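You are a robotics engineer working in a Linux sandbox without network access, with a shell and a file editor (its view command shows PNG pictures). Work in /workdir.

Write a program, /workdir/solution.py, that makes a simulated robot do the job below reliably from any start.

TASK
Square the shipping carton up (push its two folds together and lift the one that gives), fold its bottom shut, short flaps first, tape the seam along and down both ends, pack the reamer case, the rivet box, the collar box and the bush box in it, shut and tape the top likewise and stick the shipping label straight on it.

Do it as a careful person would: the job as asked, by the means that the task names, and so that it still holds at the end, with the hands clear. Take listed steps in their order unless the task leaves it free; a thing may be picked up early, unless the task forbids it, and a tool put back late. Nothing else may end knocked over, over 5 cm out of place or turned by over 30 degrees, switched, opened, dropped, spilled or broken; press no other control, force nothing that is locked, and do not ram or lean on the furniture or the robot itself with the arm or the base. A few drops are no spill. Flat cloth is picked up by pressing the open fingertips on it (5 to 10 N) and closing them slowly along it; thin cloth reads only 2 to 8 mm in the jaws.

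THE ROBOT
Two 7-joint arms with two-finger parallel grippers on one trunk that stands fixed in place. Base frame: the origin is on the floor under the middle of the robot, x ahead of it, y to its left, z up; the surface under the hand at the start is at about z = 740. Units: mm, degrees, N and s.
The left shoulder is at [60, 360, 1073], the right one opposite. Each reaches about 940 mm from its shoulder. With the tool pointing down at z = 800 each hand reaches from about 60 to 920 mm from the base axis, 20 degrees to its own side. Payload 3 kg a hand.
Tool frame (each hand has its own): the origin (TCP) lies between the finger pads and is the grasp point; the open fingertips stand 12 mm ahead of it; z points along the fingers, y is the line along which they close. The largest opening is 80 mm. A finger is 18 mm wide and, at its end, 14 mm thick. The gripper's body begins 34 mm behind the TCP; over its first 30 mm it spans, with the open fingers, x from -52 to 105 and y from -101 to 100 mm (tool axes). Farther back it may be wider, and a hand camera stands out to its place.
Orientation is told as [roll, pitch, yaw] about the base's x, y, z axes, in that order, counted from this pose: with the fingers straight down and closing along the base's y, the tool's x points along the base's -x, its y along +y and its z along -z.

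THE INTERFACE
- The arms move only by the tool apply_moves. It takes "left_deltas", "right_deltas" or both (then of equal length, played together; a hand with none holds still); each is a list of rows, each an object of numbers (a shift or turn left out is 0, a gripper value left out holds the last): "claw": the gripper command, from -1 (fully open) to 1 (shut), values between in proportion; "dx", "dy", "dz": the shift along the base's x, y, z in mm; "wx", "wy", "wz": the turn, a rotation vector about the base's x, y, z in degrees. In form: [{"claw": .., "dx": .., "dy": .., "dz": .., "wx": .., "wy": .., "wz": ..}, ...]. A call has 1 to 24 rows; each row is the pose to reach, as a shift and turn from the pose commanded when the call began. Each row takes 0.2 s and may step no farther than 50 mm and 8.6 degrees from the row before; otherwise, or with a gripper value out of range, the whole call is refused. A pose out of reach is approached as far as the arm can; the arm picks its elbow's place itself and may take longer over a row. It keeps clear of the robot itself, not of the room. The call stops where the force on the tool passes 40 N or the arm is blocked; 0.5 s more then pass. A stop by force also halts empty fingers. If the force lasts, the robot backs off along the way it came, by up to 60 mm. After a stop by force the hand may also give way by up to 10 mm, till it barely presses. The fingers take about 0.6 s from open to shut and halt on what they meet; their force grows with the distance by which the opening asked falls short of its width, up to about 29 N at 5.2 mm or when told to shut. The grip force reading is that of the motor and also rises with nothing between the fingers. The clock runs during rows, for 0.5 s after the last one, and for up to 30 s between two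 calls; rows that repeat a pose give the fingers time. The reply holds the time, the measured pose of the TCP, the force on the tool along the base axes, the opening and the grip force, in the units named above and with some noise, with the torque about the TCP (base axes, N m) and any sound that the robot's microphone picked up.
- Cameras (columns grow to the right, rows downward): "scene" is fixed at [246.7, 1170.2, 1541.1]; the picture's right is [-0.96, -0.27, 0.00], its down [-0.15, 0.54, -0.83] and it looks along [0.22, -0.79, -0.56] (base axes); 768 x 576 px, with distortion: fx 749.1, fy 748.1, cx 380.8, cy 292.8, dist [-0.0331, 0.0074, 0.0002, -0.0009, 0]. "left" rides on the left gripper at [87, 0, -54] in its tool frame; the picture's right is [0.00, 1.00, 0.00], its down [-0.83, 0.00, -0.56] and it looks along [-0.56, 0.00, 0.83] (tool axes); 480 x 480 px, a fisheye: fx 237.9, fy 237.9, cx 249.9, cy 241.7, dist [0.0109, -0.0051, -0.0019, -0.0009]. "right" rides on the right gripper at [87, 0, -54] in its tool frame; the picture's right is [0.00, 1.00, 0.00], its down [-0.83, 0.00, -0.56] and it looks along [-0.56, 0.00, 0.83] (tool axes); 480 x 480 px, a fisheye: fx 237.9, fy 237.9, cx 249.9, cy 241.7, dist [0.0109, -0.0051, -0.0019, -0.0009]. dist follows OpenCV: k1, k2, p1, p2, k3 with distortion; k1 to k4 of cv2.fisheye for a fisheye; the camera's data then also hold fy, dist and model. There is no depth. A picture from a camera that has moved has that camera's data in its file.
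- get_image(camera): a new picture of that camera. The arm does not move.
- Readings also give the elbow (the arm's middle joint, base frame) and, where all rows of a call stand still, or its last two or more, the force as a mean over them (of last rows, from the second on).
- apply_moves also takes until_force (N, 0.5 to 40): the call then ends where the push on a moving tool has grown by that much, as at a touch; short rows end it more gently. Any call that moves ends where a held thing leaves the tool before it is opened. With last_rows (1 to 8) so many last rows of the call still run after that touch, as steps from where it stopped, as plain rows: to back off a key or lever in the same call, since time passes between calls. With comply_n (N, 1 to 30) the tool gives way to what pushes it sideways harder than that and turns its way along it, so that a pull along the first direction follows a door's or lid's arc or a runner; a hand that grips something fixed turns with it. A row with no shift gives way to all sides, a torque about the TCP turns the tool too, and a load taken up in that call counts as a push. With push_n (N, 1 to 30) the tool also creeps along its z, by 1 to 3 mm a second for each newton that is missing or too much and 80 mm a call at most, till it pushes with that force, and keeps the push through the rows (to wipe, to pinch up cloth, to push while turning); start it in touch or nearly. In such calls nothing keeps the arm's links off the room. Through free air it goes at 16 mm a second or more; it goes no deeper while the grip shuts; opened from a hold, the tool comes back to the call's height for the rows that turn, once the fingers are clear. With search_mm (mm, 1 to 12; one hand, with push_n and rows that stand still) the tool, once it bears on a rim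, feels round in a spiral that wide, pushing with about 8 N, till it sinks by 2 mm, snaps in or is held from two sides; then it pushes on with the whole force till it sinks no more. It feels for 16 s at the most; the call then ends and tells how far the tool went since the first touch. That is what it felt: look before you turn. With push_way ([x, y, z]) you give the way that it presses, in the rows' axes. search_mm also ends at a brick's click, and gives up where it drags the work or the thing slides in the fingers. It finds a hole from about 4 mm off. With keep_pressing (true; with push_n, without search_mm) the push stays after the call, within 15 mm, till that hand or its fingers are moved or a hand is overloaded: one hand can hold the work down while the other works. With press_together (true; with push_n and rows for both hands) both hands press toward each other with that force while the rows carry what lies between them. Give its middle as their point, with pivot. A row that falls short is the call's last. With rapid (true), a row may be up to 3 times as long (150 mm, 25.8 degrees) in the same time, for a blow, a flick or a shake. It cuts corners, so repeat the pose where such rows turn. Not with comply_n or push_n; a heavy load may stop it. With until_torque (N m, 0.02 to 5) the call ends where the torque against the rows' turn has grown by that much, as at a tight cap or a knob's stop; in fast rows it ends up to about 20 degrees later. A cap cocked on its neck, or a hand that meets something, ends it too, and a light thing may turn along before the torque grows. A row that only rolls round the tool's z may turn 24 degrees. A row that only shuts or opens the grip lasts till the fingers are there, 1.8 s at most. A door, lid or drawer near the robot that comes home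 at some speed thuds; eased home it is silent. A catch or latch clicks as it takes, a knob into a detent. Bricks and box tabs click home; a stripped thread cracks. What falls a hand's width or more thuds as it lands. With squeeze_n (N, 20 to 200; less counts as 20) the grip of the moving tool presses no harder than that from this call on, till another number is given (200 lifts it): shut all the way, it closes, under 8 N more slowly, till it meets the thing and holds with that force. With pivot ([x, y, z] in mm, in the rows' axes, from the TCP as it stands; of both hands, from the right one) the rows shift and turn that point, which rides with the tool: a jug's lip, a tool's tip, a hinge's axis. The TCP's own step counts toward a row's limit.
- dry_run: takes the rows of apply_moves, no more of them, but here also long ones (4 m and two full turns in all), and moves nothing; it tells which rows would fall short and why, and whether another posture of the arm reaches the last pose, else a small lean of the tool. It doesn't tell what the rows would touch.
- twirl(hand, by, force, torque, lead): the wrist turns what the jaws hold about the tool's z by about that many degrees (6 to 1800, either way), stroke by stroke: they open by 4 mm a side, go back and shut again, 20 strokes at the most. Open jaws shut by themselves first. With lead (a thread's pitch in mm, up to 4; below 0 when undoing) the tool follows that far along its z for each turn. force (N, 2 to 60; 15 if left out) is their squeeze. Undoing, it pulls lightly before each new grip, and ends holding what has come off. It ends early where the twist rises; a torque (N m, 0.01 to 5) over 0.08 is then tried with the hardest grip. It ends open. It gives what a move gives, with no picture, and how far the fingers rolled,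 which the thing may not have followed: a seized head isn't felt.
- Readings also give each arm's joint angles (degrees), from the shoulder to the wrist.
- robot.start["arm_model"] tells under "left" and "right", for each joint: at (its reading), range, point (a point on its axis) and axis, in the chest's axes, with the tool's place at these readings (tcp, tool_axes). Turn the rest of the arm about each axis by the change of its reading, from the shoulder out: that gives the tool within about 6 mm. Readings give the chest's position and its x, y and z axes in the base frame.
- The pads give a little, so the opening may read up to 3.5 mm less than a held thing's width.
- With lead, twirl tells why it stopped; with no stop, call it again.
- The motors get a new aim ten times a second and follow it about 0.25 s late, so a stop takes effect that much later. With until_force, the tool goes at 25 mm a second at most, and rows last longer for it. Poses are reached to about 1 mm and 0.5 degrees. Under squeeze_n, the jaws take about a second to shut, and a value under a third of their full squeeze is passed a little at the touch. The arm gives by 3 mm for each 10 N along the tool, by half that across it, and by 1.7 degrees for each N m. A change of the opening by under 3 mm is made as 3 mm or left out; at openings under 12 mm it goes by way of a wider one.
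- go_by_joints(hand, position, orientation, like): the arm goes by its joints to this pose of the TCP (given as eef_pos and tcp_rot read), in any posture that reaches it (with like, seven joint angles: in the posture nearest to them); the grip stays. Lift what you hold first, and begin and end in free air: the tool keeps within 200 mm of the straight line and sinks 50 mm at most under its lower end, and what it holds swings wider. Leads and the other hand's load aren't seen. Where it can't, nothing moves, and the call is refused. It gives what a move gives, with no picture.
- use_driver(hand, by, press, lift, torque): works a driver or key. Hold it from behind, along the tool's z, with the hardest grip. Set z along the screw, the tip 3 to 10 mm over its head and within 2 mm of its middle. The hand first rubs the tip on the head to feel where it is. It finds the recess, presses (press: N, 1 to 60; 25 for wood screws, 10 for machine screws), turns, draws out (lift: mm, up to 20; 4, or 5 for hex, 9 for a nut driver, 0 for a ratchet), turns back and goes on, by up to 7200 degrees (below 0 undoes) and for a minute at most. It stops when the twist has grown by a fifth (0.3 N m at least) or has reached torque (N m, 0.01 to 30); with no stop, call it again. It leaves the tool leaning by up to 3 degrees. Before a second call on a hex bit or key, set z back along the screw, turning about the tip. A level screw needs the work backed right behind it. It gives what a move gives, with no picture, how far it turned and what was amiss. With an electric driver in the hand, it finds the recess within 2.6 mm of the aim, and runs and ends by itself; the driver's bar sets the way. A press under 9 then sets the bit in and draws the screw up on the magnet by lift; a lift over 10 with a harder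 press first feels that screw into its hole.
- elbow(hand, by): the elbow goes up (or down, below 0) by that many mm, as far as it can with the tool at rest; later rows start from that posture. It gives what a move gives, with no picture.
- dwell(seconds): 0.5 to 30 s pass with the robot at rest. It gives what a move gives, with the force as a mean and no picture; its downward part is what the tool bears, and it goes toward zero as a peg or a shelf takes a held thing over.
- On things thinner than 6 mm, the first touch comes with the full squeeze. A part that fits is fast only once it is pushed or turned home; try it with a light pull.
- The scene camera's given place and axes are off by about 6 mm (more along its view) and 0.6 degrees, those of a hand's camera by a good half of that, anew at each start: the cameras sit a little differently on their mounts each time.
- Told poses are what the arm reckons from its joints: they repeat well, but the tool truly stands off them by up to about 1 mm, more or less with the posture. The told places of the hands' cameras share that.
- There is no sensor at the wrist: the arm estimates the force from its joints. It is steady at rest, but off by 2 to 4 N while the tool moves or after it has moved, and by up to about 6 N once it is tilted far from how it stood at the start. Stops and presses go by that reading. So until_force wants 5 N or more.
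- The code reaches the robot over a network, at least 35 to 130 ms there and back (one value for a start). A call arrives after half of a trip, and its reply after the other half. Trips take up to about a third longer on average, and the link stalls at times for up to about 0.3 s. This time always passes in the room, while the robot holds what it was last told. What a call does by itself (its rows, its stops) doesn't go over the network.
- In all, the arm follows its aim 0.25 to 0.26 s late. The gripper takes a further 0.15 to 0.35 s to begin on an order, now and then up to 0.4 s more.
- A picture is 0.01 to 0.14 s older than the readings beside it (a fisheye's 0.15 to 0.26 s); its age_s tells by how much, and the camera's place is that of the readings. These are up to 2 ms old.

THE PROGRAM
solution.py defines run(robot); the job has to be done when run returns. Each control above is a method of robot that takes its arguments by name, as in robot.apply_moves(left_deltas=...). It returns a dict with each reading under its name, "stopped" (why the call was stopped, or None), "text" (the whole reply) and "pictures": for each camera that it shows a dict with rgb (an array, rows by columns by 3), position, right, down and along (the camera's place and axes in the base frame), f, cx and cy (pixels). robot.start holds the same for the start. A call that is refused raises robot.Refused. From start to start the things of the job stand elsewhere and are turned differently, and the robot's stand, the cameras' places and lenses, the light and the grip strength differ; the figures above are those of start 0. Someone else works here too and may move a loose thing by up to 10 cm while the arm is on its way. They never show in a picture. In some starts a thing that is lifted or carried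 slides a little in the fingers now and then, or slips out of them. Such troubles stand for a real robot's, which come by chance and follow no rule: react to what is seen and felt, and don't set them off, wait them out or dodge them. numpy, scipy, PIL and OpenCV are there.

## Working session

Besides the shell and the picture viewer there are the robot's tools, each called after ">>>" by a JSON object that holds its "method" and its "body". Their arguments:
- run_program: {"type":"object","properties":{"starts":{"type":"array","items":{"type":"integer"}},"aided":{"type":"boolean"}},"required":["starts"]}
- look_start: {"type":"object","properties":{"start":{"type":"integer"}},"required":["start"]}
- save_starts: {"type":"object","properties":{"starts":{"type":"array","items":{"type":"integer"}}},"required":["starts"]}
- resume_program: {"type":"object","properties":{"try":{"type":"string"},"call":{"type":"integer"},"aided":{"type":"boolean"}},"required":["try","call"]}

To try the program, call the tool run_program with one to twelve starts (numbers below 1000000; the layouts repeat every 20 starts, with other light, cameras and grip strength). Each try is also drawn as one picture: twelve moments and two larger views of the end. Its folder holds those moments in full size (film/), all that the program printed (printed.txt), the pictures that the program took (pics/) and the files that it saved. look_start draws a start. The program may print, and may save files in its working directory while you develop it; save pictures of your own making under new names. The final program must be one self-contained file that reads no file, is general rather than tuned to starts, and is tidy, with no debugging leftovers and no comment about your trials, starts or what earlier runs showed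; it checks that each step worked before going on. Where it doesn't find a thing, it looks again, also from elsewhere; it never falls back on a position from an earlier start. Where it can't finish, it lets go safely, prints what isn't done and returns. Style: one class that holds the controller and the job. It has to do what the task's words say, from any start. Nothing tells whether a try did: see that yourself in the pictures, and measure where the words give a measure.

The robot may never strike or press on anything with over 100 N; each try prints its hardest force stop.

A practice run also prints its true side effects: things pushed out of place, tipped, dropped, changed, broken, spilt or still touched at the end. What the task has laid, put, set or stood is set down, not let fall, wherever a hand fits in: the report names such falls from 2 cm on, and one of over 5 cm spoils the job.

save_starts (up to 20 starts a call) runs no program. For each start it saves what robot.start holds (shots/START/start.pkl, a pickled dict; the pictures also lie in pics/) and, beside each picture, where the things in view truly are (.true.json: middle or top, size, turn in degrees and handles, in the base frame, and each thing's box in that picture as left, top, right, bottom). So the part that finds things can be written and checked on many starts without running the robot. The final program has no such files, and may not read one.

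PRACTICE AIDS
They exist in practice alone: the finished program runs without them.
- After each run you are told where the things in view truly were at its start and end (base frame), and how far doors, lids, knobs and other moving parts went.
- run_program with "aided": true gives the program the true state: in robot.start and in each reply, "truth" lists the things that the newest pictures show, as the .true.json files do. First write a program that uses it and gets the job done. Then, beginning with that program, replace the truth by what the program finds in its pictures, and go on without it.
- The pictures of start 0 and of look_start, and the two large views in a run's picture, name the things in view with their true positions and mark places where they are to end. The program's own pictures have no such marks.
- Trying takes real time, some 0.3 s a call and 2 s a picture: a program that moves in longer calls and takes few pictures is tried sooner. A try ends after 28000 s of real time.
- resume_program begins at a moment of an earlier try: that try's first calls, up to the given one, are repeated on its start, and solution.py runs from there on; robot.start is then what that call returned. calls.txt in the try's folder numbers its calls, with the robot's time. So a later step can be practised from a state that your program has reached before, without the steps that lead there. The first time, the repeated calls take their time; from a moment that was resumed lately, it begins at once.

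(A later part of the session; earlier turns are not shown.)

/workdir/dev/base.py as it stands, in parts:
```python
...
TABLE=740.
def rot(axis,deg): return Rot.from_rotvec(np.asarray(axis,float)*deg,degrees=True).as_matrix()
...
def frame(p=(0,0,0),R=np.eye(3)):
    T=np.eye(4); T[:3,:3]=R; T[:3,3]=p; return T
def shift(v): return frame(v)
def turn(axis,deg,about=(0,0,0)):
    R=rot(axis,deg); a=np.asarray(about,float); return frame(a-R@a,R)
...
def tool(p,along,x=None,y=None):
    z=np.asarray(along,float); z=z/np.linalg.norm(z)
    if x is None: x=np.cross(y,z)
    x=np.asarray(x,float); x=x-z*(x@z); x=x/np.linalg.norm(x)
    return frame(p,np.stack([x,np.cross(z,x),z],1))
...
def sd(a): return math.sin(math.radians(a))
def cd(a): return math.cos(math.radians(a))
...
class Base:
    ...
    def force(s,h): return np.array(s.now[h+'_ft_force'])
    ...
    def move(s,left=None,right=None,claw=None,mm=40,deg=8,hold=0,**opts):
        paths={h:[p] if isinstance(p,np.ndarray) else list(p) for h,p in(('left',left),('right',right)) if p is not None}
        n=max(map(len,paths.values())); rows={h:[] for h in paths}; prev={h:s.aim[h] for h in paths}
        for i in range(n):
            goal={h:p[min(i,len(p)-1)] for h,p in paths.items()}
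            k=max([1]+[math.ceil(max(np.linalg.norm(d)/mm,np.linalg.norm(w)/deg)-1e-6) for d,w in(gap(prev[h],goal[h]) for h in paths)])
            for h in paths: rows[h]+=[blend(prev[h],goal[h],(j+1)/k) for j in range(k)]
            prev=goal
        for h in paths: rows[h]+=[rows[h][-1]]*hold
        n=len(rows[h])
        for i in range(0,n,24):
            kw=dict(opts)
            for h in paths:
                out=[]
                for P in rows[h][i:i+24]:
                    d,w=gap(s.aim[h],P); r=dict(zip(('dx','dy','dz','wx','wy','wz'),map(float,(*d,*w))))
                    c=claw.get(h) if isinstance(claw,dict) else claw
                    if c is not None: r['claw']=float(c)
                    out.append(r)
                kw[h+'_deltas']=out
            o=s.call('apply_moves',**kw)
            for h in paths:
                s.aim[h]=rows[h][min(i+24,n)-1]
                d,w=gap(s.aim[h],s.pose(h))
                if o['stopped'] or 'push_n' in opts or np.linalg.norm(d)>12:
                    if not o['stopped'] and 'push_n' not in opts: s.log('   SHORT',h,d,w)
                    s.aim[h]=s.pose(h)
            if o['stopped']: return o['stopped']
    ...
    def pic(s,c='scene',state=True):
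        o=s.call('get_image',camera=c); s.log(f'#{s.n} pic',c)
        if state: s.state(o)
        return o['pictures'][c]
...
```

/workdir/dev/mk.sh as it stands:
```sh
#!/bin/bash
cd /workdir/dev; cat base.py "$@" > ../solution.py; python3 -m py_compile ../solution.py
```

```bash
cd /workdir; cat runs/003_start16/log.txt
```

```text
#1 t=3.6 (2.4s) L [501.3, 94.9, 770.4] [-0.1, 0.2, -89.9] F[1.0, -1.1, 0.6] M[0.1, -0.06, -0.02] o60.0 R [501.8, -304.6, 770.5] [-0.2, 0.1, 90.0] F[-1.4, 0.0, 0.3] M[0.18, -0.14, -0.1] o60.0 
#2 t=4.6 (0.8s) L [501.8, 95.0, 754.4] [-0.1, 0.2, -89.8] F[0.4, -0.9, 1.3] M[0.05, -0.08, -0.04] o60.0 R [502.1, -304.8, 754.0] [-0.1, 0.1, 89.9] F[-0.5, 0.7, 0.8] M[-0.04, -0.01, 0.12] o60.0 
#3 pic left
     Bb=0 Bt=0 Bw=178 carton [502.0, -30.0, 742.0] yaw -90.0 tilt 0 fbf=0 ftf=0 gun [511.0, -475.0, 769.0] 0.0 0 lbf=0 ltf=0 lw=2
#4 pic right
     Bb=0 Bt=0 Bw=178 carton [502.0, -30.0, 742.0] yaw -90.0 tilt 0 fbf=0 lbf=0 ltf=0 lw=2 rbf=-0 rtf=-0 rw=2
#5 t=6.0 (0.9s) L [501.9, 83.8, 754.2] [-0.1, 0.2, -89.8] F[1.0, -0.5, 0.3] M[0.04, 0.09, -0.19] o60.0 R [502.0, -296.3, 753.8] [-0.2, 0.1, 89.9] F[-0.9, -0.3, -0.8] M[0.04, -0.09, 0.0] o60.0 
#6 t=7.2 (1.7s) R [501.5, -294.5, 753.9] [-0.2, 0.1, 89.9] F[0.3, 0.2, -0.5] M[0.05, 0.0, 0.04] o60.0 
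#7 t=8.4 (1.2s) R [502.2, -292.7, 754.2] [-0.1, 0.2, 90.0] F[-0.5, -3.2, 0.0] M[0.04, -0.04, 0.08] o60.0 
#8 t=9.6 (2.2s) R [502.2, -291.6, 754.0] [-0.1, 0.2, 90.0] F[-0.4, -5.7, -0.5] M[0.02, 0.02, 0.11] o60.0 
#9 t=10.8 (2.4s) R [502.3, -290.7, 754.0] [-0.1, 0.2, 90.0] F[-0.5, -7.8, 0.2] M[0.05, -0.01, 0.16] o60.0 
#10 pic right
     Bb=0 Bt=0 Bw=178 carton [502.0, -27.0, 742.0] yaw -90.0 tilt 0 fbf=0 lbf=0 ltf=0 lw=2 rbf=-0 rtf=-0 rw=2
#11 t=12.4 (1.9s) L [502.2, 86.5, 754.1] [-0.1, 0.4, -90.0] F[0.9, 5.9, 0.6] M[0.1, 0.09, -0.29] o60.0 R [501.3, -290.9, 762.6] [-0.1, 0.2, 89.9] F[-0.3, -5.6, -2.2] M[-0.01, -0.01, -0.18] o60.0 
#12 pic scene
     Bb=0 Bw=178 carton [502.0, -27.0, 744.0] yaw -90.0 tilt 1 fbf=0 ftf=0 lbf=0 ltf=0 lw=2 rbf=-0 rtf=-0 rw=2
#13 t=13.9 (1.5s) L [502.3, 86.9, 754.0] [-0.1, 0.4, -89.9] F[0.9, 6.9, 1.0] M[0.1, 0.07, -0.27] o60.0 R [501.8, -289.7, 776.1] [-0.1, 0.3, 89.9] F[0.3, -7.0, -1.4] M[0.03, 0.06, -0.07] o60.0 
#14 pic scene
     Bb=0 Bw=178 carton [502.0, -27.0, 748.0] yaw -90.0 tilt 3 fbf=0 ftf=0 lbf=0 ltf=0 lw=2 rbf=-0 rtf=-0 rw=2
#15 t=15.4 (1.9s) L [502.3, 87.2, 754.2] [-0.1, 0.4, -89.8] F[1.2, 8.8, 2.0] M[0.12, 0.08, -0.28] o60.0 R [502.7, -287.5, 789.3] [0.0, 0.3, 89.9] F[-0.1, -9.0, -0.2] M[-0.15, 0.14, -0.06] o60.0 
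#16 pic scene
     Bb=0 Bw=178 carton [503.0, -26.0, 752.0] yaw -90.0 tilt 6 fbf=0 ftf=0 lbf=0 ltf=0 lw=2 rbf=-0 rtf=-0 rw=2
#17 t=17.3 (2.3s) L [502.5, 90.0, 754.1] [-0.1, 0.4, -90.0] F[0.5, 16.0, 1.6] M[0.13, 0.06, -0.4] o60.0 R [501.6, -281.3, 813.8] [0.0, 0.4, 89.8] F[0.4, -17.4, 1.5] M[-0.06, 0.29, -0.07] o60.0 
#18 pic scene
     Bb=0 Bw=178 carton [502.0, -22.0, 759.0] yaw -90.0 tilt 10 fbf=0 ftf=0 lbf=0 ltf=0 lw=2 rbf=-0 rtf=-0 rw=2
#19 t=19.3 (2.1s) L [503.1, 94.0, 753.8] [-0.1, 0.7, -89.9] F[0.6, 25.1, 5.8] M[0.2, -0.08, -0.49] o60.0 R [502.4, -272.2, 837.7] [-0.1, 0.6, 89.8] F[-0.1, -29.3, 5.3] M[-0.01, 0.09, 0.08] o60.0 
#20 pic scene
     Bb=0 Bw=178 carton [503.0, -17.0, 766.0] yaw -90.0 tilt 14 fbf=0 ftf=0 lbf=0 ltf=0 lw=2 rbf=-0 rtf=-0 rw=2
#21 t=20.7 (1.6s) L [503.1, 96.3, 753.8] [-0.1, 0.9, -89.9] F[0.5, 0.8, 0.9] M[-0.18, 0.02, -0.12] o60.0 R [502.8, -266.1, 849.0] [-0.1, 0.7, 90.0] F[0.5, 0.2, 0.1] M[0.1, 0.14, -0.04] o60.0 stopped in row 4 (right hand): the force on the tool passed its limit at 42 N (the readings are from after the stop); the commanded pose is now the measured one stops so far: 1, the hardest at 42 N
#22 pic scene
     Bt=-0 Bw=178 carton [503.0, -20.0, 742.0] yaw -90.0 tilt 0 fbf=0 ftf=0 lbf=0 ltf=0 lw=2 rbf=0 rtf=0 rw=2
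#23 pic left
     Bt=-0 Bw=178 carton [503.0, -20.0, 742.0] yaw -90.0 tilt 0 fbf=0 ftf=0 lbf=0 ltf=0 lw=2 rbf=0 rtf=0 rw=2
#24 pic right
     Bt=-0 Bw=178 carton [503.0, -20.0, 742.0] yaw -90.0 tilt 0 fbf=0 ftf=0 lbf=0 ltf=0 lw=2 rbf=0 rtf=0 rw=2
```

View /workdir/runs/003_start16/film.png

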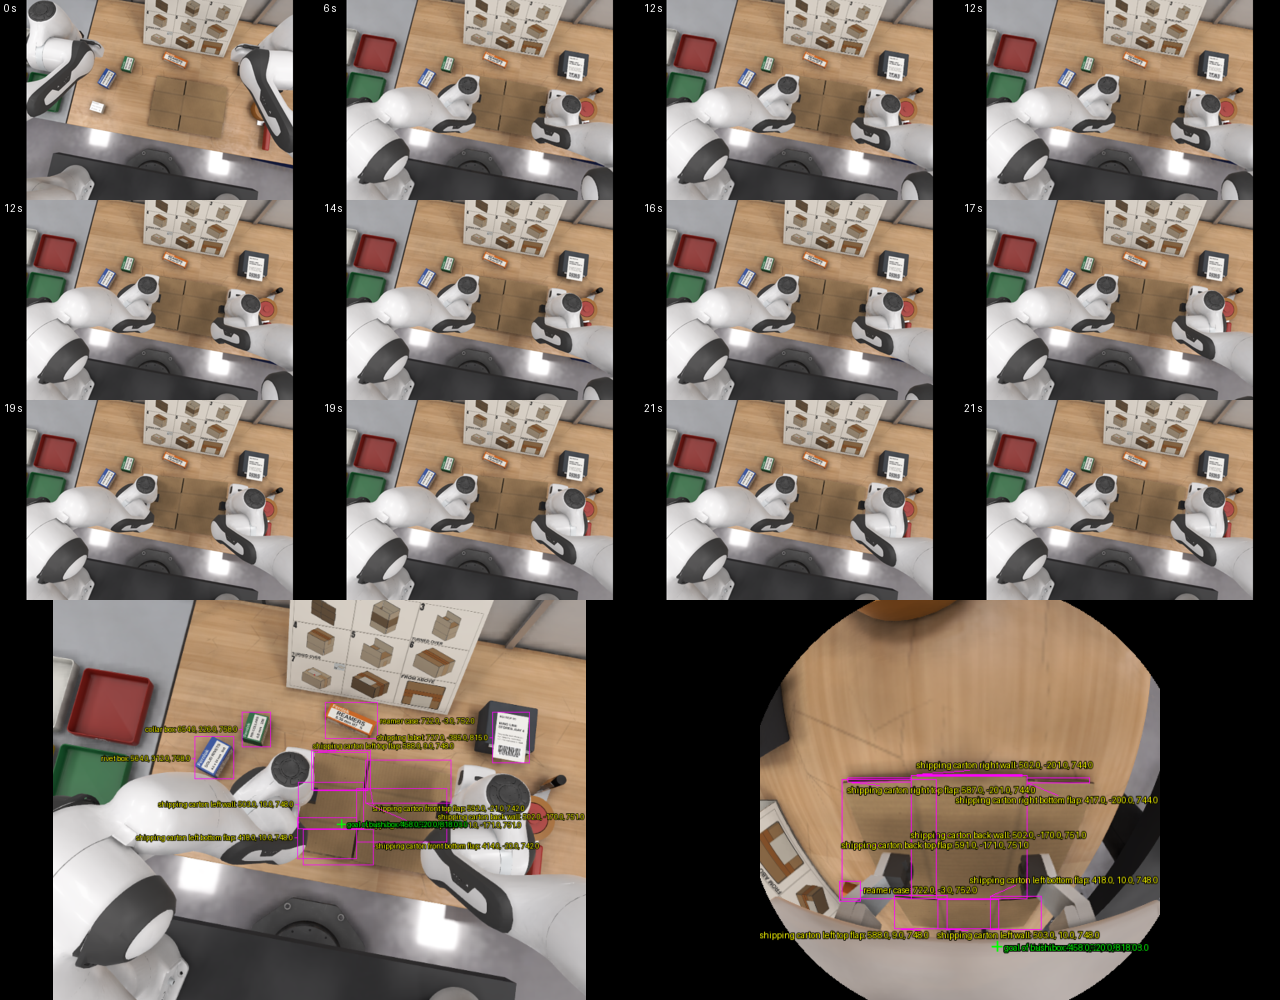

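```bash
cd /workdir; sed -i 's/f"={t\[.now.\]:.0f}"/f"={t['"'now'"']:.1f}"/' dev/base.py; grep -n "now'\]" dev/base.py | cut -c1-220
cat > dev/e1.py <<'EOF'
def run(robot):
    s=Base(robot); c=s.T['shipping carton']
    F=frame([*c['centre'][:2],TABLE],rot(Z,c['yaw']))
    L=lambda x,z: F@tool([x,0,z],-Z,x=-X)
    R=lambda x,z: F@tool([x,0,z],-Z,x=X)
    s.move(left=[L(-125,150),L(-125,30)],right=[R(275,150),R(275,30)],claw=-.5)
    s.move(left=L(-125,14),right=R(275,14),mm=8)
    s.move(left=L(-114,14),right=R(264,14),mm=4)
    for d in (4,7,10,12,14):
        s.move(left=L(-114+d,14),right=R(264-d,14),mm=2,hold=4)
        s.pic('right')
    for z in (5,10,20,30):
        s.move(left=L(-114+12,14+z),right=R(264-12,14),mm=2,hold=2)
        s.pic('right')
    s.move(left=L(-114+12,14),right=R(264-12,14),mm=4,hold=2)
    for z in (5,10,20,30):
        s.move(left=L(-114+12,14),right=R(264-12,14+z),mm=2,hold=2)
        s.pic('right')
EOF
dev/mk.sh e1.py
```

```text
83:            elif 'now' in t: out.append(''.join(w[0] for w in n.split()[2:]).replace('bbf','Bb').replace('btf','Bt').replace('bw','Bw')+f"={t['now']:.1f}")
```

>>> {"method": "run_program", "body": {"starts": [16], "aided": true}}

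```text
start 16: the program ran to its end; ended at 35 s after 30 calls; force stops 2, the hardest at 42 N; side effects: stores carton left is still touched; picture: runs/004_start16/film.png
truly, at the start (base frame, mm): shipping carton middle [502.0, -30.0, 742.0], turned -90.0 degrees; reamer case middle [722.0, -3.0, 752.0], turned -104.0 degrees; shipping carton inside top [457.0, -30.0, 818.0], turned -90.0 degrees; rivet box middle [564.0, 312.0, 758.0], turned -18.0 degrees; collar box middle [654.0, 226.0, 758.0], turned -5.0 degrees; bush box middle [416.0, 327.0, 757.0], turned -97.0 degrees; shipping label middle [727.0, -385.0, 815.0], turned -90.0 degrees; shipping carton back top flap middle [591.0, -180.0, 751.0], turned to 0.0 degrees (shut 90.0, open 0.0); label feeder middle [753.0, -385.0, 777.0], turned -90.0 degrees; shipping carton back wall middle [502.0, -180.0, 751.0], turned to 178.0 degrees (shut 90.0, open 0.0); red tray middle [647.0, 600.0, 757.0], turned -90.0 degrees; red tape gun middle [511.0, -475.0, 769.0], turned 0.0 degrees; green tray middle [442.0, 603.0, 757.0], turned -90.0 degrees; shipping carton back bottom flap middle [413.0, -180.0, 751.0], turned to 0.0 degrees (shut 90.0, open 0.0); shipping carton front top flap middle [591.0, -30.0, 742.0], turned to 0.0 degrees (shut 90.0, open 0.0); leaflet middle [881.0, -35.0, 873.0], turned -90.0 degrees
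truly, at the end (base frame, mm): shipping carton middle [504.0, -20.0, 742.0], turned -90.0 degrees; reamer case middle [722.0, -3.0, 752.0], turned -104.0 degrees; shipping carton inside top [459.0, -19.0, 818.0], turned -90.0 degrees; rivet box middle [564.0, 312.0, 758.0], turned -18.0 degrees; collar box middle [654.0, 226.0, 758.0], turned -5.0 degrees; bush box middle [416.0, 327.0, 757.0], turned -97.0 degrees; shipping label middle [727.0, -385.0, 815.0], turned -90.0 degrees; shipping carton left wall middle [504.0, 11.0, 748.0], turned to 2.0 degrees (shut 90.0, open 0.0); shipping carton right wall middle [502.0, -200.0, 744.0], turned to 2.0 degrees (shut 90.0, open 0.0); shipping carton left bottom flap middle [419.0, 11.0, 748.0], turned to 0.0 degrees (shut 90.0, open 0.0); shipping carton left top flap middle [589.0, 10.0, 748.0], turned to 0.0 degrees (shut 90.0, open 0.0); shipping carton back wall middle [503.0, -169.0, 751.0], turned to 178.0 degrees (shut 90.0, open 0.0); shipping carton right bottom flap middle [417.0, -199.0, 744.0], turned to 0.0 degrees (shut 90.0, open 0.0); shipping carton right top flap middle [587.0, -200.0, 744.0], turned to 0.1 degrees (shut 90.0, open 0.0); shipping carton front bottom flap middle [415.0, -19.0, 742.0], turned to 0.0 degrees (shut 90.0, open 0.0); shipping carton front top flap middle [592.0, -20.0, 742.0], turned to 0.1 degrees (shut 90.0, open 0.0)
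truly, parts that move: shipping carton back top flap turns from 90 (shut) to 0 (open) degrees: 0 at the start, 0 to 0 on the way, 0 at the end; shipping carton back wall turns from 90 (shut) to 0 (open) degrees: 178 at the start, 176.7 to 178 on the way, 178 at the end; shipping carton back bottom flap turns from 90 (shut) to 0 (open) degrees: 0 at the start, 0 to 0 on the way, 0 at the end; shipping carton front top flap turns from 90 (shut) to 0 (open) degrees: 0 at the start, 0 to 0.1 on the way, 0.1 at the end; shipping carton left wall turns from 90 (shut) to 0 (open) degrees: 2 at the start, 2 to 3.3 on the way, 2 at the end; shipping carton left bottom flap turns from 90 (shut) to 0 (open) degrees: 0 at the start, 0 to 0 on the way, 0 at the end; shipping carton left top flap turns from 90 (shut) to 0 (open) degrees: 0 at the start, 0 to 0 on the way, 0 at the end; shipping carton front bottom flap turns from 90 (shut) to 0 (open) degrees: 0 at the start, 0 to 0.1 on the way, 0 at the end
```

```bash
cd /workdir; cat $(ls -d runs/* | tail -1)/log.txt
```

```text
#1 t=3.7 (1.9s) L [501.8, 94.5, 769.4] [-0.2, 0.2, -90.1] F[1.2, -0.4, -0.4] M[0.0, -0.06, 0.0] o60.0 R [501.6, -305.1, 769.8] [0.0, 0.2, 89.9] F[-1.0, 0.6, -0.9] M[0.13, -0.07, -0.1] o60.0 
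#2 t=4.7 (0.8s) L [501.7, 95.0, 754.1] [-0.1, 0.2, -90.1] F[0.2, -0.2, 1.2] M[0.06, -0.06, -0.09] o60.0 R [501.8, -304.8, 754.1] [0.0, 0.2, 89.9] F[0.1, 1.0, 0.5] M[0.03, 0.07, 0.08] o60.0 
#3 t=5.9 (0.9s) L [501.9, 83.6, 754.4] [-0.1, 0.2, -90.1] F[0.8, -0.6, 0.2] M[0.11, 0.13, -0.21] o60.0 R [502.6, -294.5, 753.9] [0.0, 0.2, 89.9] F[-1.6, -0.1, -1.0] M[-0.03, -0.12, 0.01] o60.0 
#4 t=7.8 (2.8s) L [502.2, 83.9, 754.3] [-0.2, 0.5, -90.0] F[0.2, 9.3, 1.6] M[0.19, 0.11, -0.3] o60.0 R [502.3, -293.2, 754.0] [0.0, 0.4, 89.8] F[-1.1, -9.4, -0.4] M[-0.15, -0.07, 0.12] o60.0 
#5 pic right
     Bt=0.0 Bw=178.0 carton [502.0, -29.0, 742.0] yaw -90.0 tilt 0 fbf=0.0 lbf=0.0 ltf=0.0 lw=2.0 rbf=-0.0 rtf=-0.0 rw=2.0
#6 t=9.7 (2.8s) L [502.5, 83.6, 754.4] [-0.2, 0.7, -90.1] F[1.1, 16.2, 2.8] M[0.25, 0.09, -0.4] o60.0 R [502.2, -293.2, 754.0] [0.0, 0.5, 89.8] F[-0.7, -15.5, 0.0] M[-0.17, -0.1, 0.18] o60.0 
#7 pic right
     Bt=0.0 Bw=178.0 carton [502.0, -29.0, 742.0] yaw -90.0 tilt 0 fbf=0.0 lbf=0.0 ltf=0.0 lw=2.0 rbf=-0.0 rtf=-0.0 rw=2.0
#8 t=11.6 (2.2s) L [502.6, 83.6, 754.4] [-0.3, 0.9, -90.1] F[-0.3, 21.1, 4.1] M[0.29, 0.03, -0.46] o60.0 R [502.3, -293.1, 754.1] [0.0, 0.6, 89.7] F[-1.5, -23.2, 0.5] M[-0.21, -0.17, 0.27] o60.0 
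#9 pic right
     Bt=0.0 Bw=178.0 carton [503.0, -29.0, 742.0] yaw -90.0 tilt 0 fbf=0.0 lbf=0.0 ltf=0.0 lw=2.0 rbf=-0.0 rtf=-0.0 rw=2.0
#10 t=13.3 (2.1s) L [502.7, 83.7, 754.4] [-0.3, 1.0, -90.1] F[0.7, 26.0, 5.1] M[0.33, 0.02, -0.52] o60.0 R [502.3, -293.0, 754.1] [0.0, 0.7, 89.7] F[-1.0, -28.3, 0.8] M[-0.23, -0.15, 0.32] o60.0 
#11 pic right
     Bt=0.0 Bw=178.0 carton [503.0, -29.0, 742.0] yaw -90.0 tilt 0 fbf=0.0 lbf=0.0 ltf=0.0 lw=2.0 rbf=-0.0 rtf=-0.0 rw=2.0
#12 t=15.0 (1.9s) L [502.9, 83.7, 754.4] [-0.3, 1.2, -90.1] F[-0.7, 30.9, 6.4] M[0.37, -0.01, -0.62] o60.0 R [502.0, -292.8, 754.1] [0.0, 0.8, 89.6] F[-0.7, -33.3, 0.8] M[-0.26, -0.16, 0.35] o60.0 
   SHORT left [ 0.9 13.7  0.4] [ 1.2  0.3 -0.1]
   SHORT right [ -0.  -12.8   0.1] [-0.8  0.  -0.4]
#13 pic right
     Bt=0.0 Bw=178.0 carton [503.0, -29.0, 742.0] yaw -90.0 tilt 0 fbf=0.0 lbf=0.0 ltf=0.0 lw=2.0 rbf=-0.0 rtf=-0.0 rw=2.0
#14 t=16.3 (1.8s) L [502.9, 84.0, 754.4] [-0.3, 1.1, -90.1] F[1.7, 2.8, -0.6] M[-0.03, 0.12, -0.16] o60.0 R [502.3, -293.0, 754.2] [0.0, 0.4, 89.7] F[-0.6, -2.7, -0.5] M[0.02, 0.05, 0.01] o60.0 stopped in row 3 (right hand): the force on the tool passed its limit at 42 N (the readings are from after the stop); the commanded pose is now the measured one stops so far: 1, the hardest at 42 N
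#15 pic right
     Bt=0.0 Bw=178.0 carton [503.0, -29.0, 742.0] yaw -90.0 tilt 0 fbf=0.1 lbf=0.0 ltf=0.0 lw=2.0 rbf=-0.0 rtf=-0.0 rw=2.0
#16 t=19.0 (3.7s) L [502.7, 84.1, 761.3] [-0.3, 1.2, -90.2] F[0.4, 28.4, 1.1] M[0.27, 0.02, -0.44] o60.0 R [501.6, -292.6, 752.9] [0.0, 0.5, 89.6] F[0.3, -29.1, -1.1] M[-0.13, 0.08, 0.15] o60.0  stops so far: 1, the hardest at 42 N
   SHORT left [ 0.7 12.1 -2.7] [ 1.2  0.3 -0.2]
#17 pic right
     Bt=0.0 Bw=176.7 carton [503.0, -29.0, 745.0] yaw -90.0 tilt 2 fbf=0.1 lbf=0.0 ltf=0.0 lw=3.3 rbf=-0.0 rtf=0.1 rw=3.3
#18 t=21.1 (3.2s) L [502.8, 79.8, 768.9] [-0.3, 1.0, -90.1] F[0.3, -0.6, 0.0] M[0.11, 0.01, -0.1] o60.0 R [502.1, -295.1, 752.9] [-0.1, 0.6, 89.8] F[0.0, 0.4, -1.0] M[-0.01, 0.09, -0.07] o60.0 stopped in row 7 (left hand): the force on the tool passed its limit at 40 N (the readings are from after the stop); the commanded pose is now the measured one stops so far: 2, the hardest at 42 N
#19 pic right
     Bt=0.0 Bw=178.0 carton [503.0, -31.0, 742.0] yaw -90.0 tilt 0 fbf=0.0 lbf=0.0 ltf=0.0 lw=2.0 rbf=0.0 rtf=0.1 rw=2.0
#20 t=24.0 (2.3s) L [501.9, 73.1, 784.0] [-0.1, -0.2, -89.9] F[1.5, -0.1, -0.4] M[-0.01, 0.05, -0.07] o60.0 R [502.2, -282.8, 753.6] [0.1, 0.1, 89.7] F[-0.2, 0.2, -0.9] M[0.05, -0.03, -0.15] o60.0  stops so far: 2, the hardest at 42 N
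#21 pic right
     Bw=178.0 carton [503.0, -19.0, 742.0] yaw -90.0 tilt 0 fbf=0.0 ftf=0.1 lbf=0.0 ltf=0.0 lw=2.0 rbf=0.0 rtf=0.1 rw=2.0
#22 t=26.9 (1.9s) L [502.0, 72.2, 760.3] [0.0, -0.4, -90.0] F[-3.5, 4.2, 14.7] M[-0.06, 0.09, -0.07] o59.7 R [502.0, -282.9, 753.8] [0.0, 0.1, 89.7] F[-0.3, 0.1, -0.9] M[0.04, -0.05, -0.16] o60.0  stops so far: 2, the hardest at 42 N
#23 t=28.5 (1.4s) L [502.3, 72.0, 760.3] [0.0, -0.4, -90.0] F[-3.0, 3.8, 14.7] M[-0.07, 0.08, -0.07] o59.7 R [501.7, -283.3, 758.9] [0.0, 0.1, 89.7] F[-0.9, 0.6, -0.1] M[-0.03, 0.09, -0.3] o60.0  stops so far: 2, the hardest at 42 N
#24 pic right
     Bw=178.0 carton [503.0, -19.0, 742.0] yaw -90.0 tilt 0 fbf=0.0 ftf=0.1 lbf=0.0 ltf=0.0 lw=2.0 rbf=0.0 rtf=0.1 rw=2.0
#25 t=30.2 (1.5s) L [502.4, 71.9, 760.3] [0.1, -0.4, -90.0] F[-2.4, 3.4, 14.4] M[-0.07, 0.09, -0.1] o59.7 R [501.7, -283.2, 763.4] [0.1, 0.1, 89.7] F[-0.6, -0.5, -1.3] M[0.14, 0.14, -0.28] o60.0  stops so far: 2, the hardest at 42 N
#26 pic right
     Bw=178.0 carton [503.0, -19.0, 742.0] yaw -90.0 tilt 0 fbf=0.0 ftf=0.1 lbf=0.0 ltf=0.0 lw=2.0 rbf=0.0 rtf=0.1 rw=2.0
#27 t=32.3 (1.6s) L [502.4, 71.8, 760.2] [0.1, -0.4, -90.0] F[-1.9, 3.0, 14.2] M[-0.08, 0.09, -0.1] o59.7 R [501.1, -282.4, 773.3] [0.1, 0.1, 89.7] F[-0.1, 0.3, -0.5] M[0.04, 0.17, -0.22] o60.0  stops so far: 2, the hardest at 42 N
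#28 pic right
     Bw=178.0 carton [503.0, -19.0, 742.0] yaw -90.0 tilt 0 fbf=0.0 ftf=0.1 lbf=0.0 ltf=0.0 lw=2.0 rbf=0.0 rtf=0.1 rw=2.0
#29 t=34.4 (1.6s) L [502.5, 71.8, 760.2] [0.1, -0.4, -90.1] F[-1.6, 2.9, 14.2] M[-0.08, 0.1, -0.1] o59.8 R [501.9, -282.9, 783.6] [0.1, 0.1, 89.7] F[0.1, 1.0, -1.5] M[-0.06, 0.18, -0.15] o60.0  stops so far: 2, the hardest at 42 N
#30 pic right
     Bw=178.0 carton [504.0, -20.0, 742.0] yaw -90.0 tilt 0 fbf=0.0 ftf=0.1 lbf=0.0 ltf=0.0 lw=2.0 rbf=0.0 rtf=0.1 rw=2.0
```

```bash
cd /workdir; python3 - <<'EOF'
p='dev/base.py'; t=open(p).read()
t=t.replace("or np.linalg.norm(d)>12:","or np.linalg.norm(d)>6+.6*np.linalg.norm(s.force(h)):")
open(p,'w').write(t)
EOF
cat > dev/e1.py <<'EOF'
def run(robot):
    s=Base(robot); c=s.T['shipping carton']
    F=frame([*c['centre'][:2],TABLE],rot(Z,c['yaw']))
    L=lambda x,z: F@tool([x,0,z],-Z,x=-X)
    R=lambda x,z: F@tool([x,0,z],-Z,x=X)
    s.move(left=[L(-125,150),L(-125,30)],right=[R(275,150),R(275,30)],claw=-.5)
    s.move(left=L(-125,14),right=R(275,14),mm=8)
    s.move(left=L(-114,14),right=R(264,14),mm=4)
    d=11
    s.move(left=L(-114+d,14),right=R(264-d,14),mm=2,hold=2)
    for z in (5,10,15,20,30,40,50,60,80,100):
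        x=105-math.sqrt(210**2-z*z)
        if z>20: d=8
        if z>40: d=4
        s.move(left=L(x-9+d,14+z),right=R(264-d,14),mm=3,hold=2)
        s.pic('right')
    s.pic('scene');s.pic('left')
EOF
dev/mk.sh e1.py
```

```text
(no output)
```

>>> {"method": "run_program", "body": {"starts": [16], "aided": true}}

```text
start 16: the program ran to its end; ended at 28 s after 26 calls; force stops 0; side effects: stores carton is still touched; stores carton back is still touched; picture: runs/005_start16/film.png
truly, at the start (base frame, mm): shipping carton middle [502.0, -30.0, 742.0], turned -90.0 degrees; reamer case middle [722.0, -3.0, 752.0], turned -104.0 degrees; shipping carton inside top [457.0, -30.0, 818.0], turned -90.0 degrees; rivet box middle [564.0, 312.0, 758.0], turned -18.0 degrees; collar box middle [654.0, 226.0, 758.0], turned -5.0 degrees; bush box middle [416.0, 327.0, 757.0], turned -97.0 degrees; shipping label middle [727.0, -385.0, 815.0], turned -90.0 degrees; shipping carton back top flap middle [591.0, -180.0, 751.0], turned to 0.0 degrees (shut 90.0, open 0.0); label feeder middle [753.0, -385.0, 777.0], turned -90.0 degrees; shipping carton back wall middle [502.0, -180.0, 751.0], turned to 178.0 degrees (shut 90.0, open 0.0); red tray middle [647.0, 600.0, 757.0], turned -90.0 degrees; red tape gun middle [511.0, -475.0, 769.0], turned 0.0 degrees; green tray middle [442.0, 603.0, 757.0], turned -90.0 degrees; shipping carton back bottom flap middle [413.0, -180.0, 751.0], turned to 0.0 degrees (shut 90.0, open 0.0); shipping carton front top flap middle [591.0, -30.0, 742.0], turned to 0.0 degrees (shut 90.0, open 0.0); leaflet middle [881.0, -35.0, 873.0], turned -90.0 degrees
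truly, at the end (base frame, mm): shipping carton middle [503.0, -41.0, 792.0], turned -90.0 degrees; reamer case middle [722.0, -3.0, 752.0], turned -104.0 degrees; shipping carton inside top [458.0, -78.0, 860.0], turned -90.0 degrees; rivet box middle [564.0, 312.0, 758.0], turned -18.0 degrees; collar box middle [654.0, 226.0, 758.0], turned -5.0 degrees; shipping label middle [727.0, -385.0, 815.0], turned -90.0 degrees; shipping carton left wall middle [503.0, -25.0, 848.0], turned to 30.2 degrees (shut 90.0, open 0.0); shipping carton right wall middle [502.0, -210.0, 744.0], turned to 30.2 degrees (shut 90.0, open 0.0); shipping carton back wall middle [502.0, -193.0, 800.0], turned to 149.8 degrees (shut 90.0, open 0.0); shipping carton left bottom flap middle [418.0, -24.0, 848.0], turned to 0.0 degrees (shut 90.0, open 0.0); shipping carton right top flap middle [587.0, -210.0, 744.0], turned to 0.1 degrees (shut 90.0, open 0.0); shipping carton left top flap middle [588.0, -25.0, 848.0], turned to 0.0 degrees (shut 90.0, open 0.0); shipping carton right bottom flap middle [417.0, -209.0, 744.0], turned to 0.0 degrees (shut 90.0, open 0.0); shipping carton back top flap middle [591.0, -194.0, 800.0], turned to 0.0 degrees (shut 90.0, open 0.0); shipping carton back bottom flap middle [413.0, -192.0, 800.0], turned to 0.0 degrees (shut 90.0, open 0.0); shipping carton front bottom flap middle [414.0, -41.0, 792.0], turned to 0.0 degrees (shut 90.0, open 0.0)
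truly, parts that move: shipping carton back top flap turns from 90 (shut) to 0 (open) degrees: 0 at the start, 0 to 0 on the way, 0 at the end; shipping carton back wall turns from 90 (shut) to 0 (open) degrees: 178 at the start, 149.8 to 178 on the way, 149.8 at the end; shipping carton back bottom flap turns from 90 (shut) to 0 (open) degrees: 0 at the start, 0 to 0 on the way, 0 at the end; shipping carton front top flap turns from 90 (shut) to 0 (open) degrees: 0 at the start, 0 to 0.1 on the way, 0.1 at the end; shipping carton left wall turns from 90 (shut) to 0 (open) degrees: 2 at the start, 2 to 30.2 on the way, 30.2 at the end; shipping carton left bottom flap turns from 90 (shut) to 0 (open) degrees: 0 at the start, 0 to 0 on the way, 0 at the end; shipping carton left top flap turns from 90 (shut) to 0 (open) degrees: 0 at the start, 0 to 0 on the way, 0 at the end; shipping carton front bottom flap turns from 90 (shut) to 0 (open) degrees: 0 at the start, 0 to 0 on the way, 0 at the end
```

```bash
cd /workdir; cat $(ls -d runs/* | tail -1)/log.txt | tail -n +4 | grep -v pic
```

```text
#4 t=8.2 (3.7s) L [502.6, 83.7, 754.3] [-0.3, 1.0, -90.1] F[0.2, 24.1, 5.2] M[0.28, 0.11, -0.5] o60.0 R [501.9, -293.0, 754.1] [0.0, 0.6, 89.7] F[-0.6, -25.4, 0.7] M[-0.21, -0.02, 0.27] o60.0 
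#5 t=9.6 (1.9s) L [502.7, 84.0, 756.0] [-0.4, 1.2, -90.1] F[1.2, 24.7, -0.2] M[0.37, 0.1, -0.48] o60.0 R [501.8, -292.8, 753.6] [0.2, 0.6, 89.7] F[-0.3, -25.7, -0.2] M[-0.11, 0.0, 0.3] o60.0 
     Bt=0.0 Bw=178.0 carton [502.0, -29.0, 743.0] yaw -90.0 tilt 0 fbf=0.0 lbf=0.0 ltf=0.0 lw=2.0 rbf=-0.0 rtf=0.0 rw=2.0
#7 t=11.1 (2.2s) L [502.6, 84.0, 761.4] [-0.4, 1.1, -90.1] F[0.7, 25.9, -0.8] M[0.25, -0.02, -0.46] o60.0 R [501.8, -292.7, 753.6] [0.2, 0.6, 89.7] F[-0.2, -25.6, -0.3] M[-0.08, -0.02, 0.32] o60.0 
     Bt=0.0 Bw=176.4 carton [502.0, -29.0, 745.0] yaw -90.0 tilt 2 fbf=0.0 lbf=0.0 ltf=0.0 lw=3.6 rbf=-0.0 rtf=0.1 rw=3.6
#9 t=12.6 (1.8s) L [502.5, 83.6, 766.9] [-0.4, 1.1, -90.1] F[1.3, 26.1, 0.4] M[0.24, -0.05, -0.57] o60.0 R [501.9, -292.8, 753.5] [0.1, 0.6, 89.7] F[0.0, -26.1, -0.6] M[-0.06, -0.05, 0.32] o60.0 
     Bb=0.0 Bt=0.0 Bw=174.9 carton [502.0, -29.0, 748.0] yaw -90.0 tilt 3 lbf=0.0 ltf=0.0 lw=5.1 rbf=-0.0 rtf=0.1 rw=5.1
#11 t=14.1 (1.6s) L [502.9, 83.3, 771.5] [-0.4, 1.1, -90.1] F[0.3, 24.8, 0.8] M[0.3, -0.12, -0.62] o60.0 R [501.8, -292.9, 753.4] [0.2, 0.6, 89.6] F[-0.2, -25.8, -0.8] M[-0.07, -0.01, 0.28] o60.0 
     Bb=0.0 Bt=0.0 Bw=173.7 carton [503.0, -29.0, 750.0] yaw -90.0 tilt 5 lbf=0.0 ltf=0.0 lw=6.3 rbf=-0.0 rtf=0.1 rw=6.3
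#13 t=16.0 (2.0s) L [502.7, 81.8, 782.6] [-0.3, 0.9, -90.1] F[1.5, 19.1, 1.0] M[0.2, 0.01, -0.39] o60.0 R [501.7, -293.3, 753.6] [0.1, 0.4, 89.6] F[0.7, -19.0, -1.0] M[0.0, 0.05, 0.2] o60.0 
     Bb=0.0 Bt=0.0 Bw=170.4 carton [503.0, -30.0, 756.0] yaw -90.0 tilt 8 lbf=0.0 ltf=0.0 lw=9.6 rbf=-0.0 rtf=0.1 rw=9.6
#15 t=17.9 (1.9s) L [503.0, 80.3, 792.7] [-0.3, 0.9, -90.1] F[0.9, 17.6, 1.1] M[0.22, -0.05, -0.38] o60.0 R [501.6, -293.4, 753.5] [0.1, 0.4, 89.6] F[0.6, -19.2, -1.4] M[0.01, 0.04, 0.18] o60.0 
     Bb=0.0 Bt=0.0 Bw=167.7 carton [503.0, -31.0, 761.0] yaw -90.0 tilt 11 lbf=0.0 ltf=0.0 lw=12.3 rbf=-0.0 rtf=0.1 rw=12.3
#17 t=19.8 (2.0s) L [502.0, 78.3, 803.3] [-0.3, 0.6, -90.0] F[0.9, 11.2, 0.4] M[0.04, 0.02, -0.22] o60.0 R [501.8, -294.0, 752.7] [0.1, 0.4, 89.7] F[0.3, -10.8, -2.1] M[-0.08, 0.06, 0.13] o60.0 
     Bb=0.0 Bt=0.0 Bw=165.3 carton [502.0, -32.0, 766.0] yaw -90.0 tilt 13 lbf=0.0 ltf=0.0 lw=14.7 rbf=-0.0 rtf=0.1 rw=14.7
#19 t=21.8 (1.7s) L [501.9, 75.7, 813.4] [-0.3, 0.6, -90.0] F[0.0, 10.5, 0.6] M[0.1, -0.05, -0.19] o60.0 R [501.8, -294.0, 752.7] [0.0, 0.4, 89.7] F[0.3, -10.7, -1.9] M[-0.07, 0.04, 0.13] o60.0 
     Bb=0.0 Bt=0.0 Bw=162.2 carton [502.0, -33.0, 771.0] yaw -90.0 tilt 16 lbf=0.0 ltf=0.0 lw=17.8 rbf=-0.0 rtf=0.1 rw=17.8
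#21 t=24.5 (3.6s) L [502.3, 68.7, 833.9] [-0.3, 0.6, -90.0] F[0.6, 12.0, 2.2] M[0.05, -0.01, -0.11] o60.0 R [501.8, -294.4, 752.6] [0.0, 0.4, 89.7] F[0.5, -12.0, -2.0] M[-0.08, 0.05, 0.1] o60.0 
     Bb=0.0 Bt=0.0 Bw=156.3 carton [502.0, -37.0, 782.0] yaw -90.0 tilt 22 lbf=0.0 ltf=0.0 lw=23.7 rbf=-0.0 rtf=0.1 rw=23.7
#23 t=27.4 (3.3s) L [503.1, 58.9, 855.1] [-0.3, 0.5, -90.0] F[1.0, 11.7, 4.6] M[0.17, 0.17, -0.26] o60.0 R [501.8, -294.7, 752.6] [0.0, 0.4, 89.6] F[0.5, -12.3, -1.8] M[-0.09, 0.06, 0.07] o60.0 
     Bb=0.0 Bt=0.0 Bw=149.8 carton [503.0, -41.0, 792.0] yaw -90.0 tilt 29 lbf=0.0 ltf=0.0 lw=30.2 rbf=0.0 rtf=0.1 rw=30.2
     Bb=0.0 Bt=0.0 Bw=149.8 carton [503.0, -41.0, 792.0] yaw -90.0 tilt 29 lbf=0.0 ltf=0.0 lw=30.2 rbf=0.0 rtf=0.1 rw=30.2
     Bb=0.0 Bt=0.0 Bw=149.8 carton [503.0, -41.0, 792.0] yaw -90.0 tilt 29 fbf=0.0 lbf=0.0 ltf=0.0 lw=30.2 rbf=0.0 rtf=0.1 rw=30.2
```

```bash
cd /workdir; cat > dev/e1.py <<'EOF'
def run(robot):
    s=Base(robot); c=s.T['shipping carton']
    F=frame([*c['centre'][:2],TABLE],rot(Z,c['yaw']))
    L=lambda x,z: F@tool([x,0,z],-Z,x=-X)
    R=lambda x,z: F@tool([x,0,z],-Z,x=X)
    s.move(left=[L(-125,150),L(-125,30)],right=[R(275,150),R(275,30)],claw=-.5)
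    s.move(left=L(-125,14),right=R(275,14),mm=8)
    s.move(left=L(-114,14),right=R(264,14),mm=4)
    def arc(a,d,t=0,low=0):
        p=np.array([105-210*cd(a),0,5+210*sd(a)]); n=np.array([255,0,5])-p; n/=np.linalg.norm(n)
        return F@shift(p+d*n)@turn(Y,t)@tool([-9,0,9-low],-Z,x=-X)
    s.move(left=arc(0,11),right=R(264-11,14),mm=2,hold=2)
    s.move(left=[arc(3,11),arc(6,11),arc(12,6),arc(20,4)],right=[R(253,14),R(253,14),R(258,14),R(260,14)],mm=3)
    s.move(left=[arc(a,4) for a in(30,40,50)],right=R(261,14),mm=8,hold=3)
    s.pic('right'); s.pic('scene')
    for a in (45,40,35,30,20,10):
        s.move(left=arc(a,2),right=s.aim['right'],mm=8,hold=3); s.pic('right')
    s.pic('left')
EOF
dev/mk.sh e1.py
```

```text
(no output)
```

>>> {"method": "run_program", "body": {"starts": [16], "aided": true}}

```text
start 16: the program ran to its end; ended at 32 s after 22 calls; force stops 0; side effects: stores carton is still touched; stores carton back is still touched; picture: runs/006_start16/film.png
truly, at the start (base frame, mm): shipping carton middle [502.0, -30.0, 742.0], turned -90.0 degrees; reamer case middle [722.0, -3.0, 752.0], turned -104.0 degrees; shipping carton inside top [457.0, -30.0, 818.0], turned -90.0 degrees; rivet box middle [564.0, 312.0, 758.0], turned -18.0 degrees; collar box middle [654.0, 226.0, 758.0], turned -5.0 degrees; bush box middle [416.0, 327.0, 757.0], turned -97.0 degrees; shipping label middle [727.0, -385.0, 815.0], turned -90.0 degrees; shipping carton back top flap middle [591.0, -180.0, 751.0], turned to 0.0 degrees (shut 90.0, open 0.0); label feeder middle [753.0, -385.0, 777.0], turned -90.0 degrees; shipping carton back wall middle [502.0, -180.0, 751.0], turned to 178.0 degrees (shut 90.0, open 0.0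); red tray middle [647.0, 600.0, 757.0], turned -90.0 degrees; red tape gun middle [511.0, -475.0, 769.0], turned 0.0 degrees; green tray middle [442.0, 603.0, 757.0], turned -90.0 degrees; shipping carton back bottom flap middle [413.0, -180.0, 751.0], turned to 0.0 degrees (shut 90.0, open 0.0); shipping carton front top flap middle [591.0, -30.0, 742.0], turned to 0.0 degrees (shut 90.0, open 0.0); leaflet middle [881.0, -35.0, 873.0], turned -90.0 degrees
truly, at the end (base frame, mm): shipping carton middle [502.0, -30.0, 759.0], turned -90.0 degrees; reamer case middle [722.0, -3.0, 752.0], turned -104.0 degrees; shipping carton inside top [457.0, -43.0, 835.0], turned -90.0 degrees; rivet box middle [564.0, 312.0, 758.0], turned -18.0 degrees; collar box middle [654.0, 226.0, 758.0], turned -5.0 degrees; shipping label middle [727.0, -385.0, 815.0], turned -90.0 degrees; shipping carton left wall middle [502.0, -2.0, 782.0], turned to 10.7 degrees (shut 90.0, open 0.0); shipping carton right wall middle [502.0, -210.0, 743.0], turned to 10.7 degrees (shut 90.0, open 0.0); shipping carton back wall middle [502.0, -181.0, 766.0], turned to 169.3 degrees (shut 90.0, open 0.0); shipping carton left top flap middle [586.0, -2.0, 782.0], turned to 0.0 degrees (shut 90.0, open 0.0); shipping carton left bottom flap middle [417.0, -2.0, 782.0], turned to 0.0 degrees (shut 90.0, open 0.0); shipping carton right bottom flap middle [417.0, -209.0, 743.0], turned to 0.0 degrees (shut 90.0, open 0.0); shipping carton right top flap middle [587.0, -209.0, 743.0], turned to 0.1 degrees (shut 90.0, open 0.0); shipping carton back bottom flap middle [413.0, -181.0, 766.0], turned to 0.0 degrees (shut 90.0, open 0.0); shipping carton back top flap middle [591.0, -181.0, 766.0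], turned to 0.0 degrees (shut 90.0, open 0.0); shipping carton front top flap middle [590.0, -30.0, 759.0], turned to 0.1 degrees (shut 90.0, open 0.0)
truly, parts that move: shipping carton back top flap turns from 90 (shut) to 0 (open) degrees: 0 at the start, 0 to 0 on the way, 0 at the end; shipping carton back wall turns from 90 (shut) to 0 (open) degrees: 178 at the start, 128.6 to 178 on the way, 169.3 at the end; shipping carton back bottom flap turns from 90 (shut) to 0 (open) degrees: 0 at the start, 0 to 0 on the way, 0 at the end; shipping carton front top flap turns from 90 (shut) to 0 (open) degrees: 0 at the start, 0 to 0.1 on the way, 0.1 at the end; shipping carton left wall turns from 90 (shut) to 0 (open) degrees: 2 at the start, 2 to 51.4 on the way, 10.7 at the end; shipping carton left bottom flap turns from 90 (shut) to 0 (open) degrees: 0 at the start, 0 to 0 on the way, 0 at the end; shipping carton left top flap turns from 90 (shut) to 0 (open) degrees: 0 at the start, 0 to 0 on the way, 0 at the end; shipping carton front bottom flap turns from 90 (shut) to 0 (open) degrees: 0 at the start, 0 to 0 on the way, 0 at the end
```

```bash
cd /workdir; cat $(ls -d runs/* | tail -1)/log.txt | tail -n +4 | grep -v pic
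```

```text
#4 t=8.2 (3.2s) L [502.7, 83.8, 754.0] [-0.3, 0.9, -89.9] F[-0.3, 23.9, 5.2] M[0.29, 0.0, -0.55] o60.2 R [502.2, -293.1, 753.6] [0.1, 0.3, 89.9] F[-1.2, -27.0, 0.7] M[-0.06, -0.15, 0.37] o60.0 
#5 t=13.6 (6.2s) L [502.3, 74.0, 819.3] [-0.4, 0.4, -89.8] F[1.5, 11.6, 1.8] M[0.2, 0.04, -0.31] o60.2 R [501.5, -294.1, 753.2] [0.1, 0.1, 89.9] F[-0.6, -12.3, -3.2] M[0.02, -0.04, 0.13] o60.0 
#6 t=14.6 (1.4s) L [502.0, 72.1, 825.1] [-0.3, 0.4, -89.8] F[1.9, 11.2, 2.2] M[0.07, 0.09, -0.31] o60.0 R [501.5, -294.3, 753.3] [0.1, 0.1, 89.9] F[-0.6, -11.0, -2.8] M[0.03, -0.01, 0.12] o60.0 
#7 t=18.8 (3.7s) L [503.4, 10.3, 915.9] [-0.3, 0.2, -89.8] F[1.0, 13.4, 7.9] M[-0.05, 0.16, -0.12] o60.0 R [501.7, -295.7, 753.5] [0.1, -0.7, 89.7] F[-1.6, -14.0, -2.0] M[0.48, -0.06, 0.07] o60.0 
     Bb=0.0 Bt=0.0 Bw=128.6 carton [503.0, -65.0, 823.0] yaw -90.0 tilt 50 lbf=0.0 ltf=0.0 lw=51.4 rbf=0.0 rtf=0.1 rw=51.4
     Bb=0.0 Bt=0.0 Bw=128.6 carton [503.0, -65.0, 823.0] yaw -90.0 tilt 50 lbf=0.0 ltf=0.0 lw=51.4 rbf=0.0 rtf=0.1 rw=51.4
#10 t=20.8 (1.7s) L [503.0, 23.6, 904.5] [-0.3, 0.1, -89.8] F[1.6, 7.6, 6.2] M[0.17, 0.14, 0.01] o60.0 R [501.6, -294.5, 752.9] [0.1, 0.1, 89.8] F[-0.7, -9.5, -1.5] M[0.07, -0.05, 0.08] o60.0 
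     Bb=0.0 Bt=0.0 Bw=133.6 carton [502.0, -58.0, 817.0] yaw -90.0 tilt 45 lbf=0.0 ltf=0.0 lw=46.4 rbf=0.0 rtf=0.1 rw=46.4
#12 t=22.7 (1.6s) L [503.0, 36.6, 890.5] [-0.2, 0.1, -89.8] F[0.8, 9.3, 7.0] M[0.11, 0.0, -0.12] o60.0 R [501.7, -294.6, 753.6] [0.1, 0.1, 89.8] F[-1.2, -8.0, -1.4] M[0.03, -0.08, 0.08] o60.0 
     Bb=0.0 Bt=0.0 Bw=138.7 carton [502.0, -52.0, 810.0] yaw -90.0 tilt 40 lbf=0.0 ltf=0.0 lw=41.3 rbf=0.0 rtf=0.1 rw=41.3
#14 t=24.6 (1.7s) L [503.0, 47.2, 875.8] [-0.1, 0.2, -89.9] F[0.5, 7.0, 5.2] M[0.13, -0.1, -0.09] o60.0 R [501.8, -294.4, 753.7] [0.1, 0.0, 89.9] F[-0.9, -7.3, -1.1] M[0.04, -0.05, 0.08] o60.0 
     Bb=0.0 Bt=0.0 Bw=143.7 carton [502.0, -47.0, 803.0] yaw -90.0 tilt 35 lbf=0.0 ltf=0.0 lw=36.3 rbf=0.0 rtf=0.1 rw=36.3
#16 t=26.7 (1.5s) L [502.9, 57.2, 860.0] [-0.1, 0.2, -89.9] F[0.5, 8.3, 4.8] M[0.17, -0.06, -0.18] o60.0 R [501.9, -294.4, 753.8] [0.1, 0.0, 89.9] F[-0.8, -7.4, -0.9] M[0.04, -0.05, 0.09] o60.0 
     Bb=0.0 Bt=0.0 Bw=148.9 carton [502.0, -42.0, 795.0] yaw -90.0 tilt 30 lbf=0.0 ltf=0.0 lw=31.1 rbf=0.0 rtf=0.1 rw=31.1
#18 t=29.0 (2.2s) L [502.3, 72.3, 825.5] [-0.2, 0.2, -89.8] F[0.3, 7.6, 1.9] M[0.08, -0.2, -0.15] o60.0 R [502.0, -294.3, 753.9] [0.1, 0.0, 89.9] F[-0.8, -7.4, -0.7] M[0.04, -0.04, 0.15] o60.0 
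     Bb=0.0 Bt=0.0 Bw=159.3 carton [502.0, -35.0, 777.0] yaw -90.0 tilt 20 ftf=0.1 lbf=0.0 ltf=0.0 lw=20.7 rbf=0.0 rtf=0.1 rw=20.7
#20 t=31.3 (2.0s) L [501.9, 80.9, 790.0] [-0.2, 0.2, -89.8] F[2.5, 5.4, 1.7] M[0.19, 0.18, -0.02] o60.0 R [501.9, -293.6, 754.2] [0.1, 0.0, 90.0] F[-1.0, -6.3, -0.2] M[0.05, -0.04, 0.15] o60.0 
     Bb=0.0 Bt=0.0 Bw=169.3 carton [502.0, -30.0, 759.0] yaw -90.0 tilt 10 ftf=0.1 lbf=0.0 ltf=0.0 lw=10.7 rbf=0.0 rtf=0.1 rw=10.7
     Bb=0.0 Bt=0.0 Bw=169.3 carton [502.0, -30.0, 759.0] yaw -90.0 tilt 10 fbf=0.0 ftf=0.1 lbf=0.0 ltf=0.0 lw=10.7 rbf=0.0 rtf=0.1 rw=10.7
```

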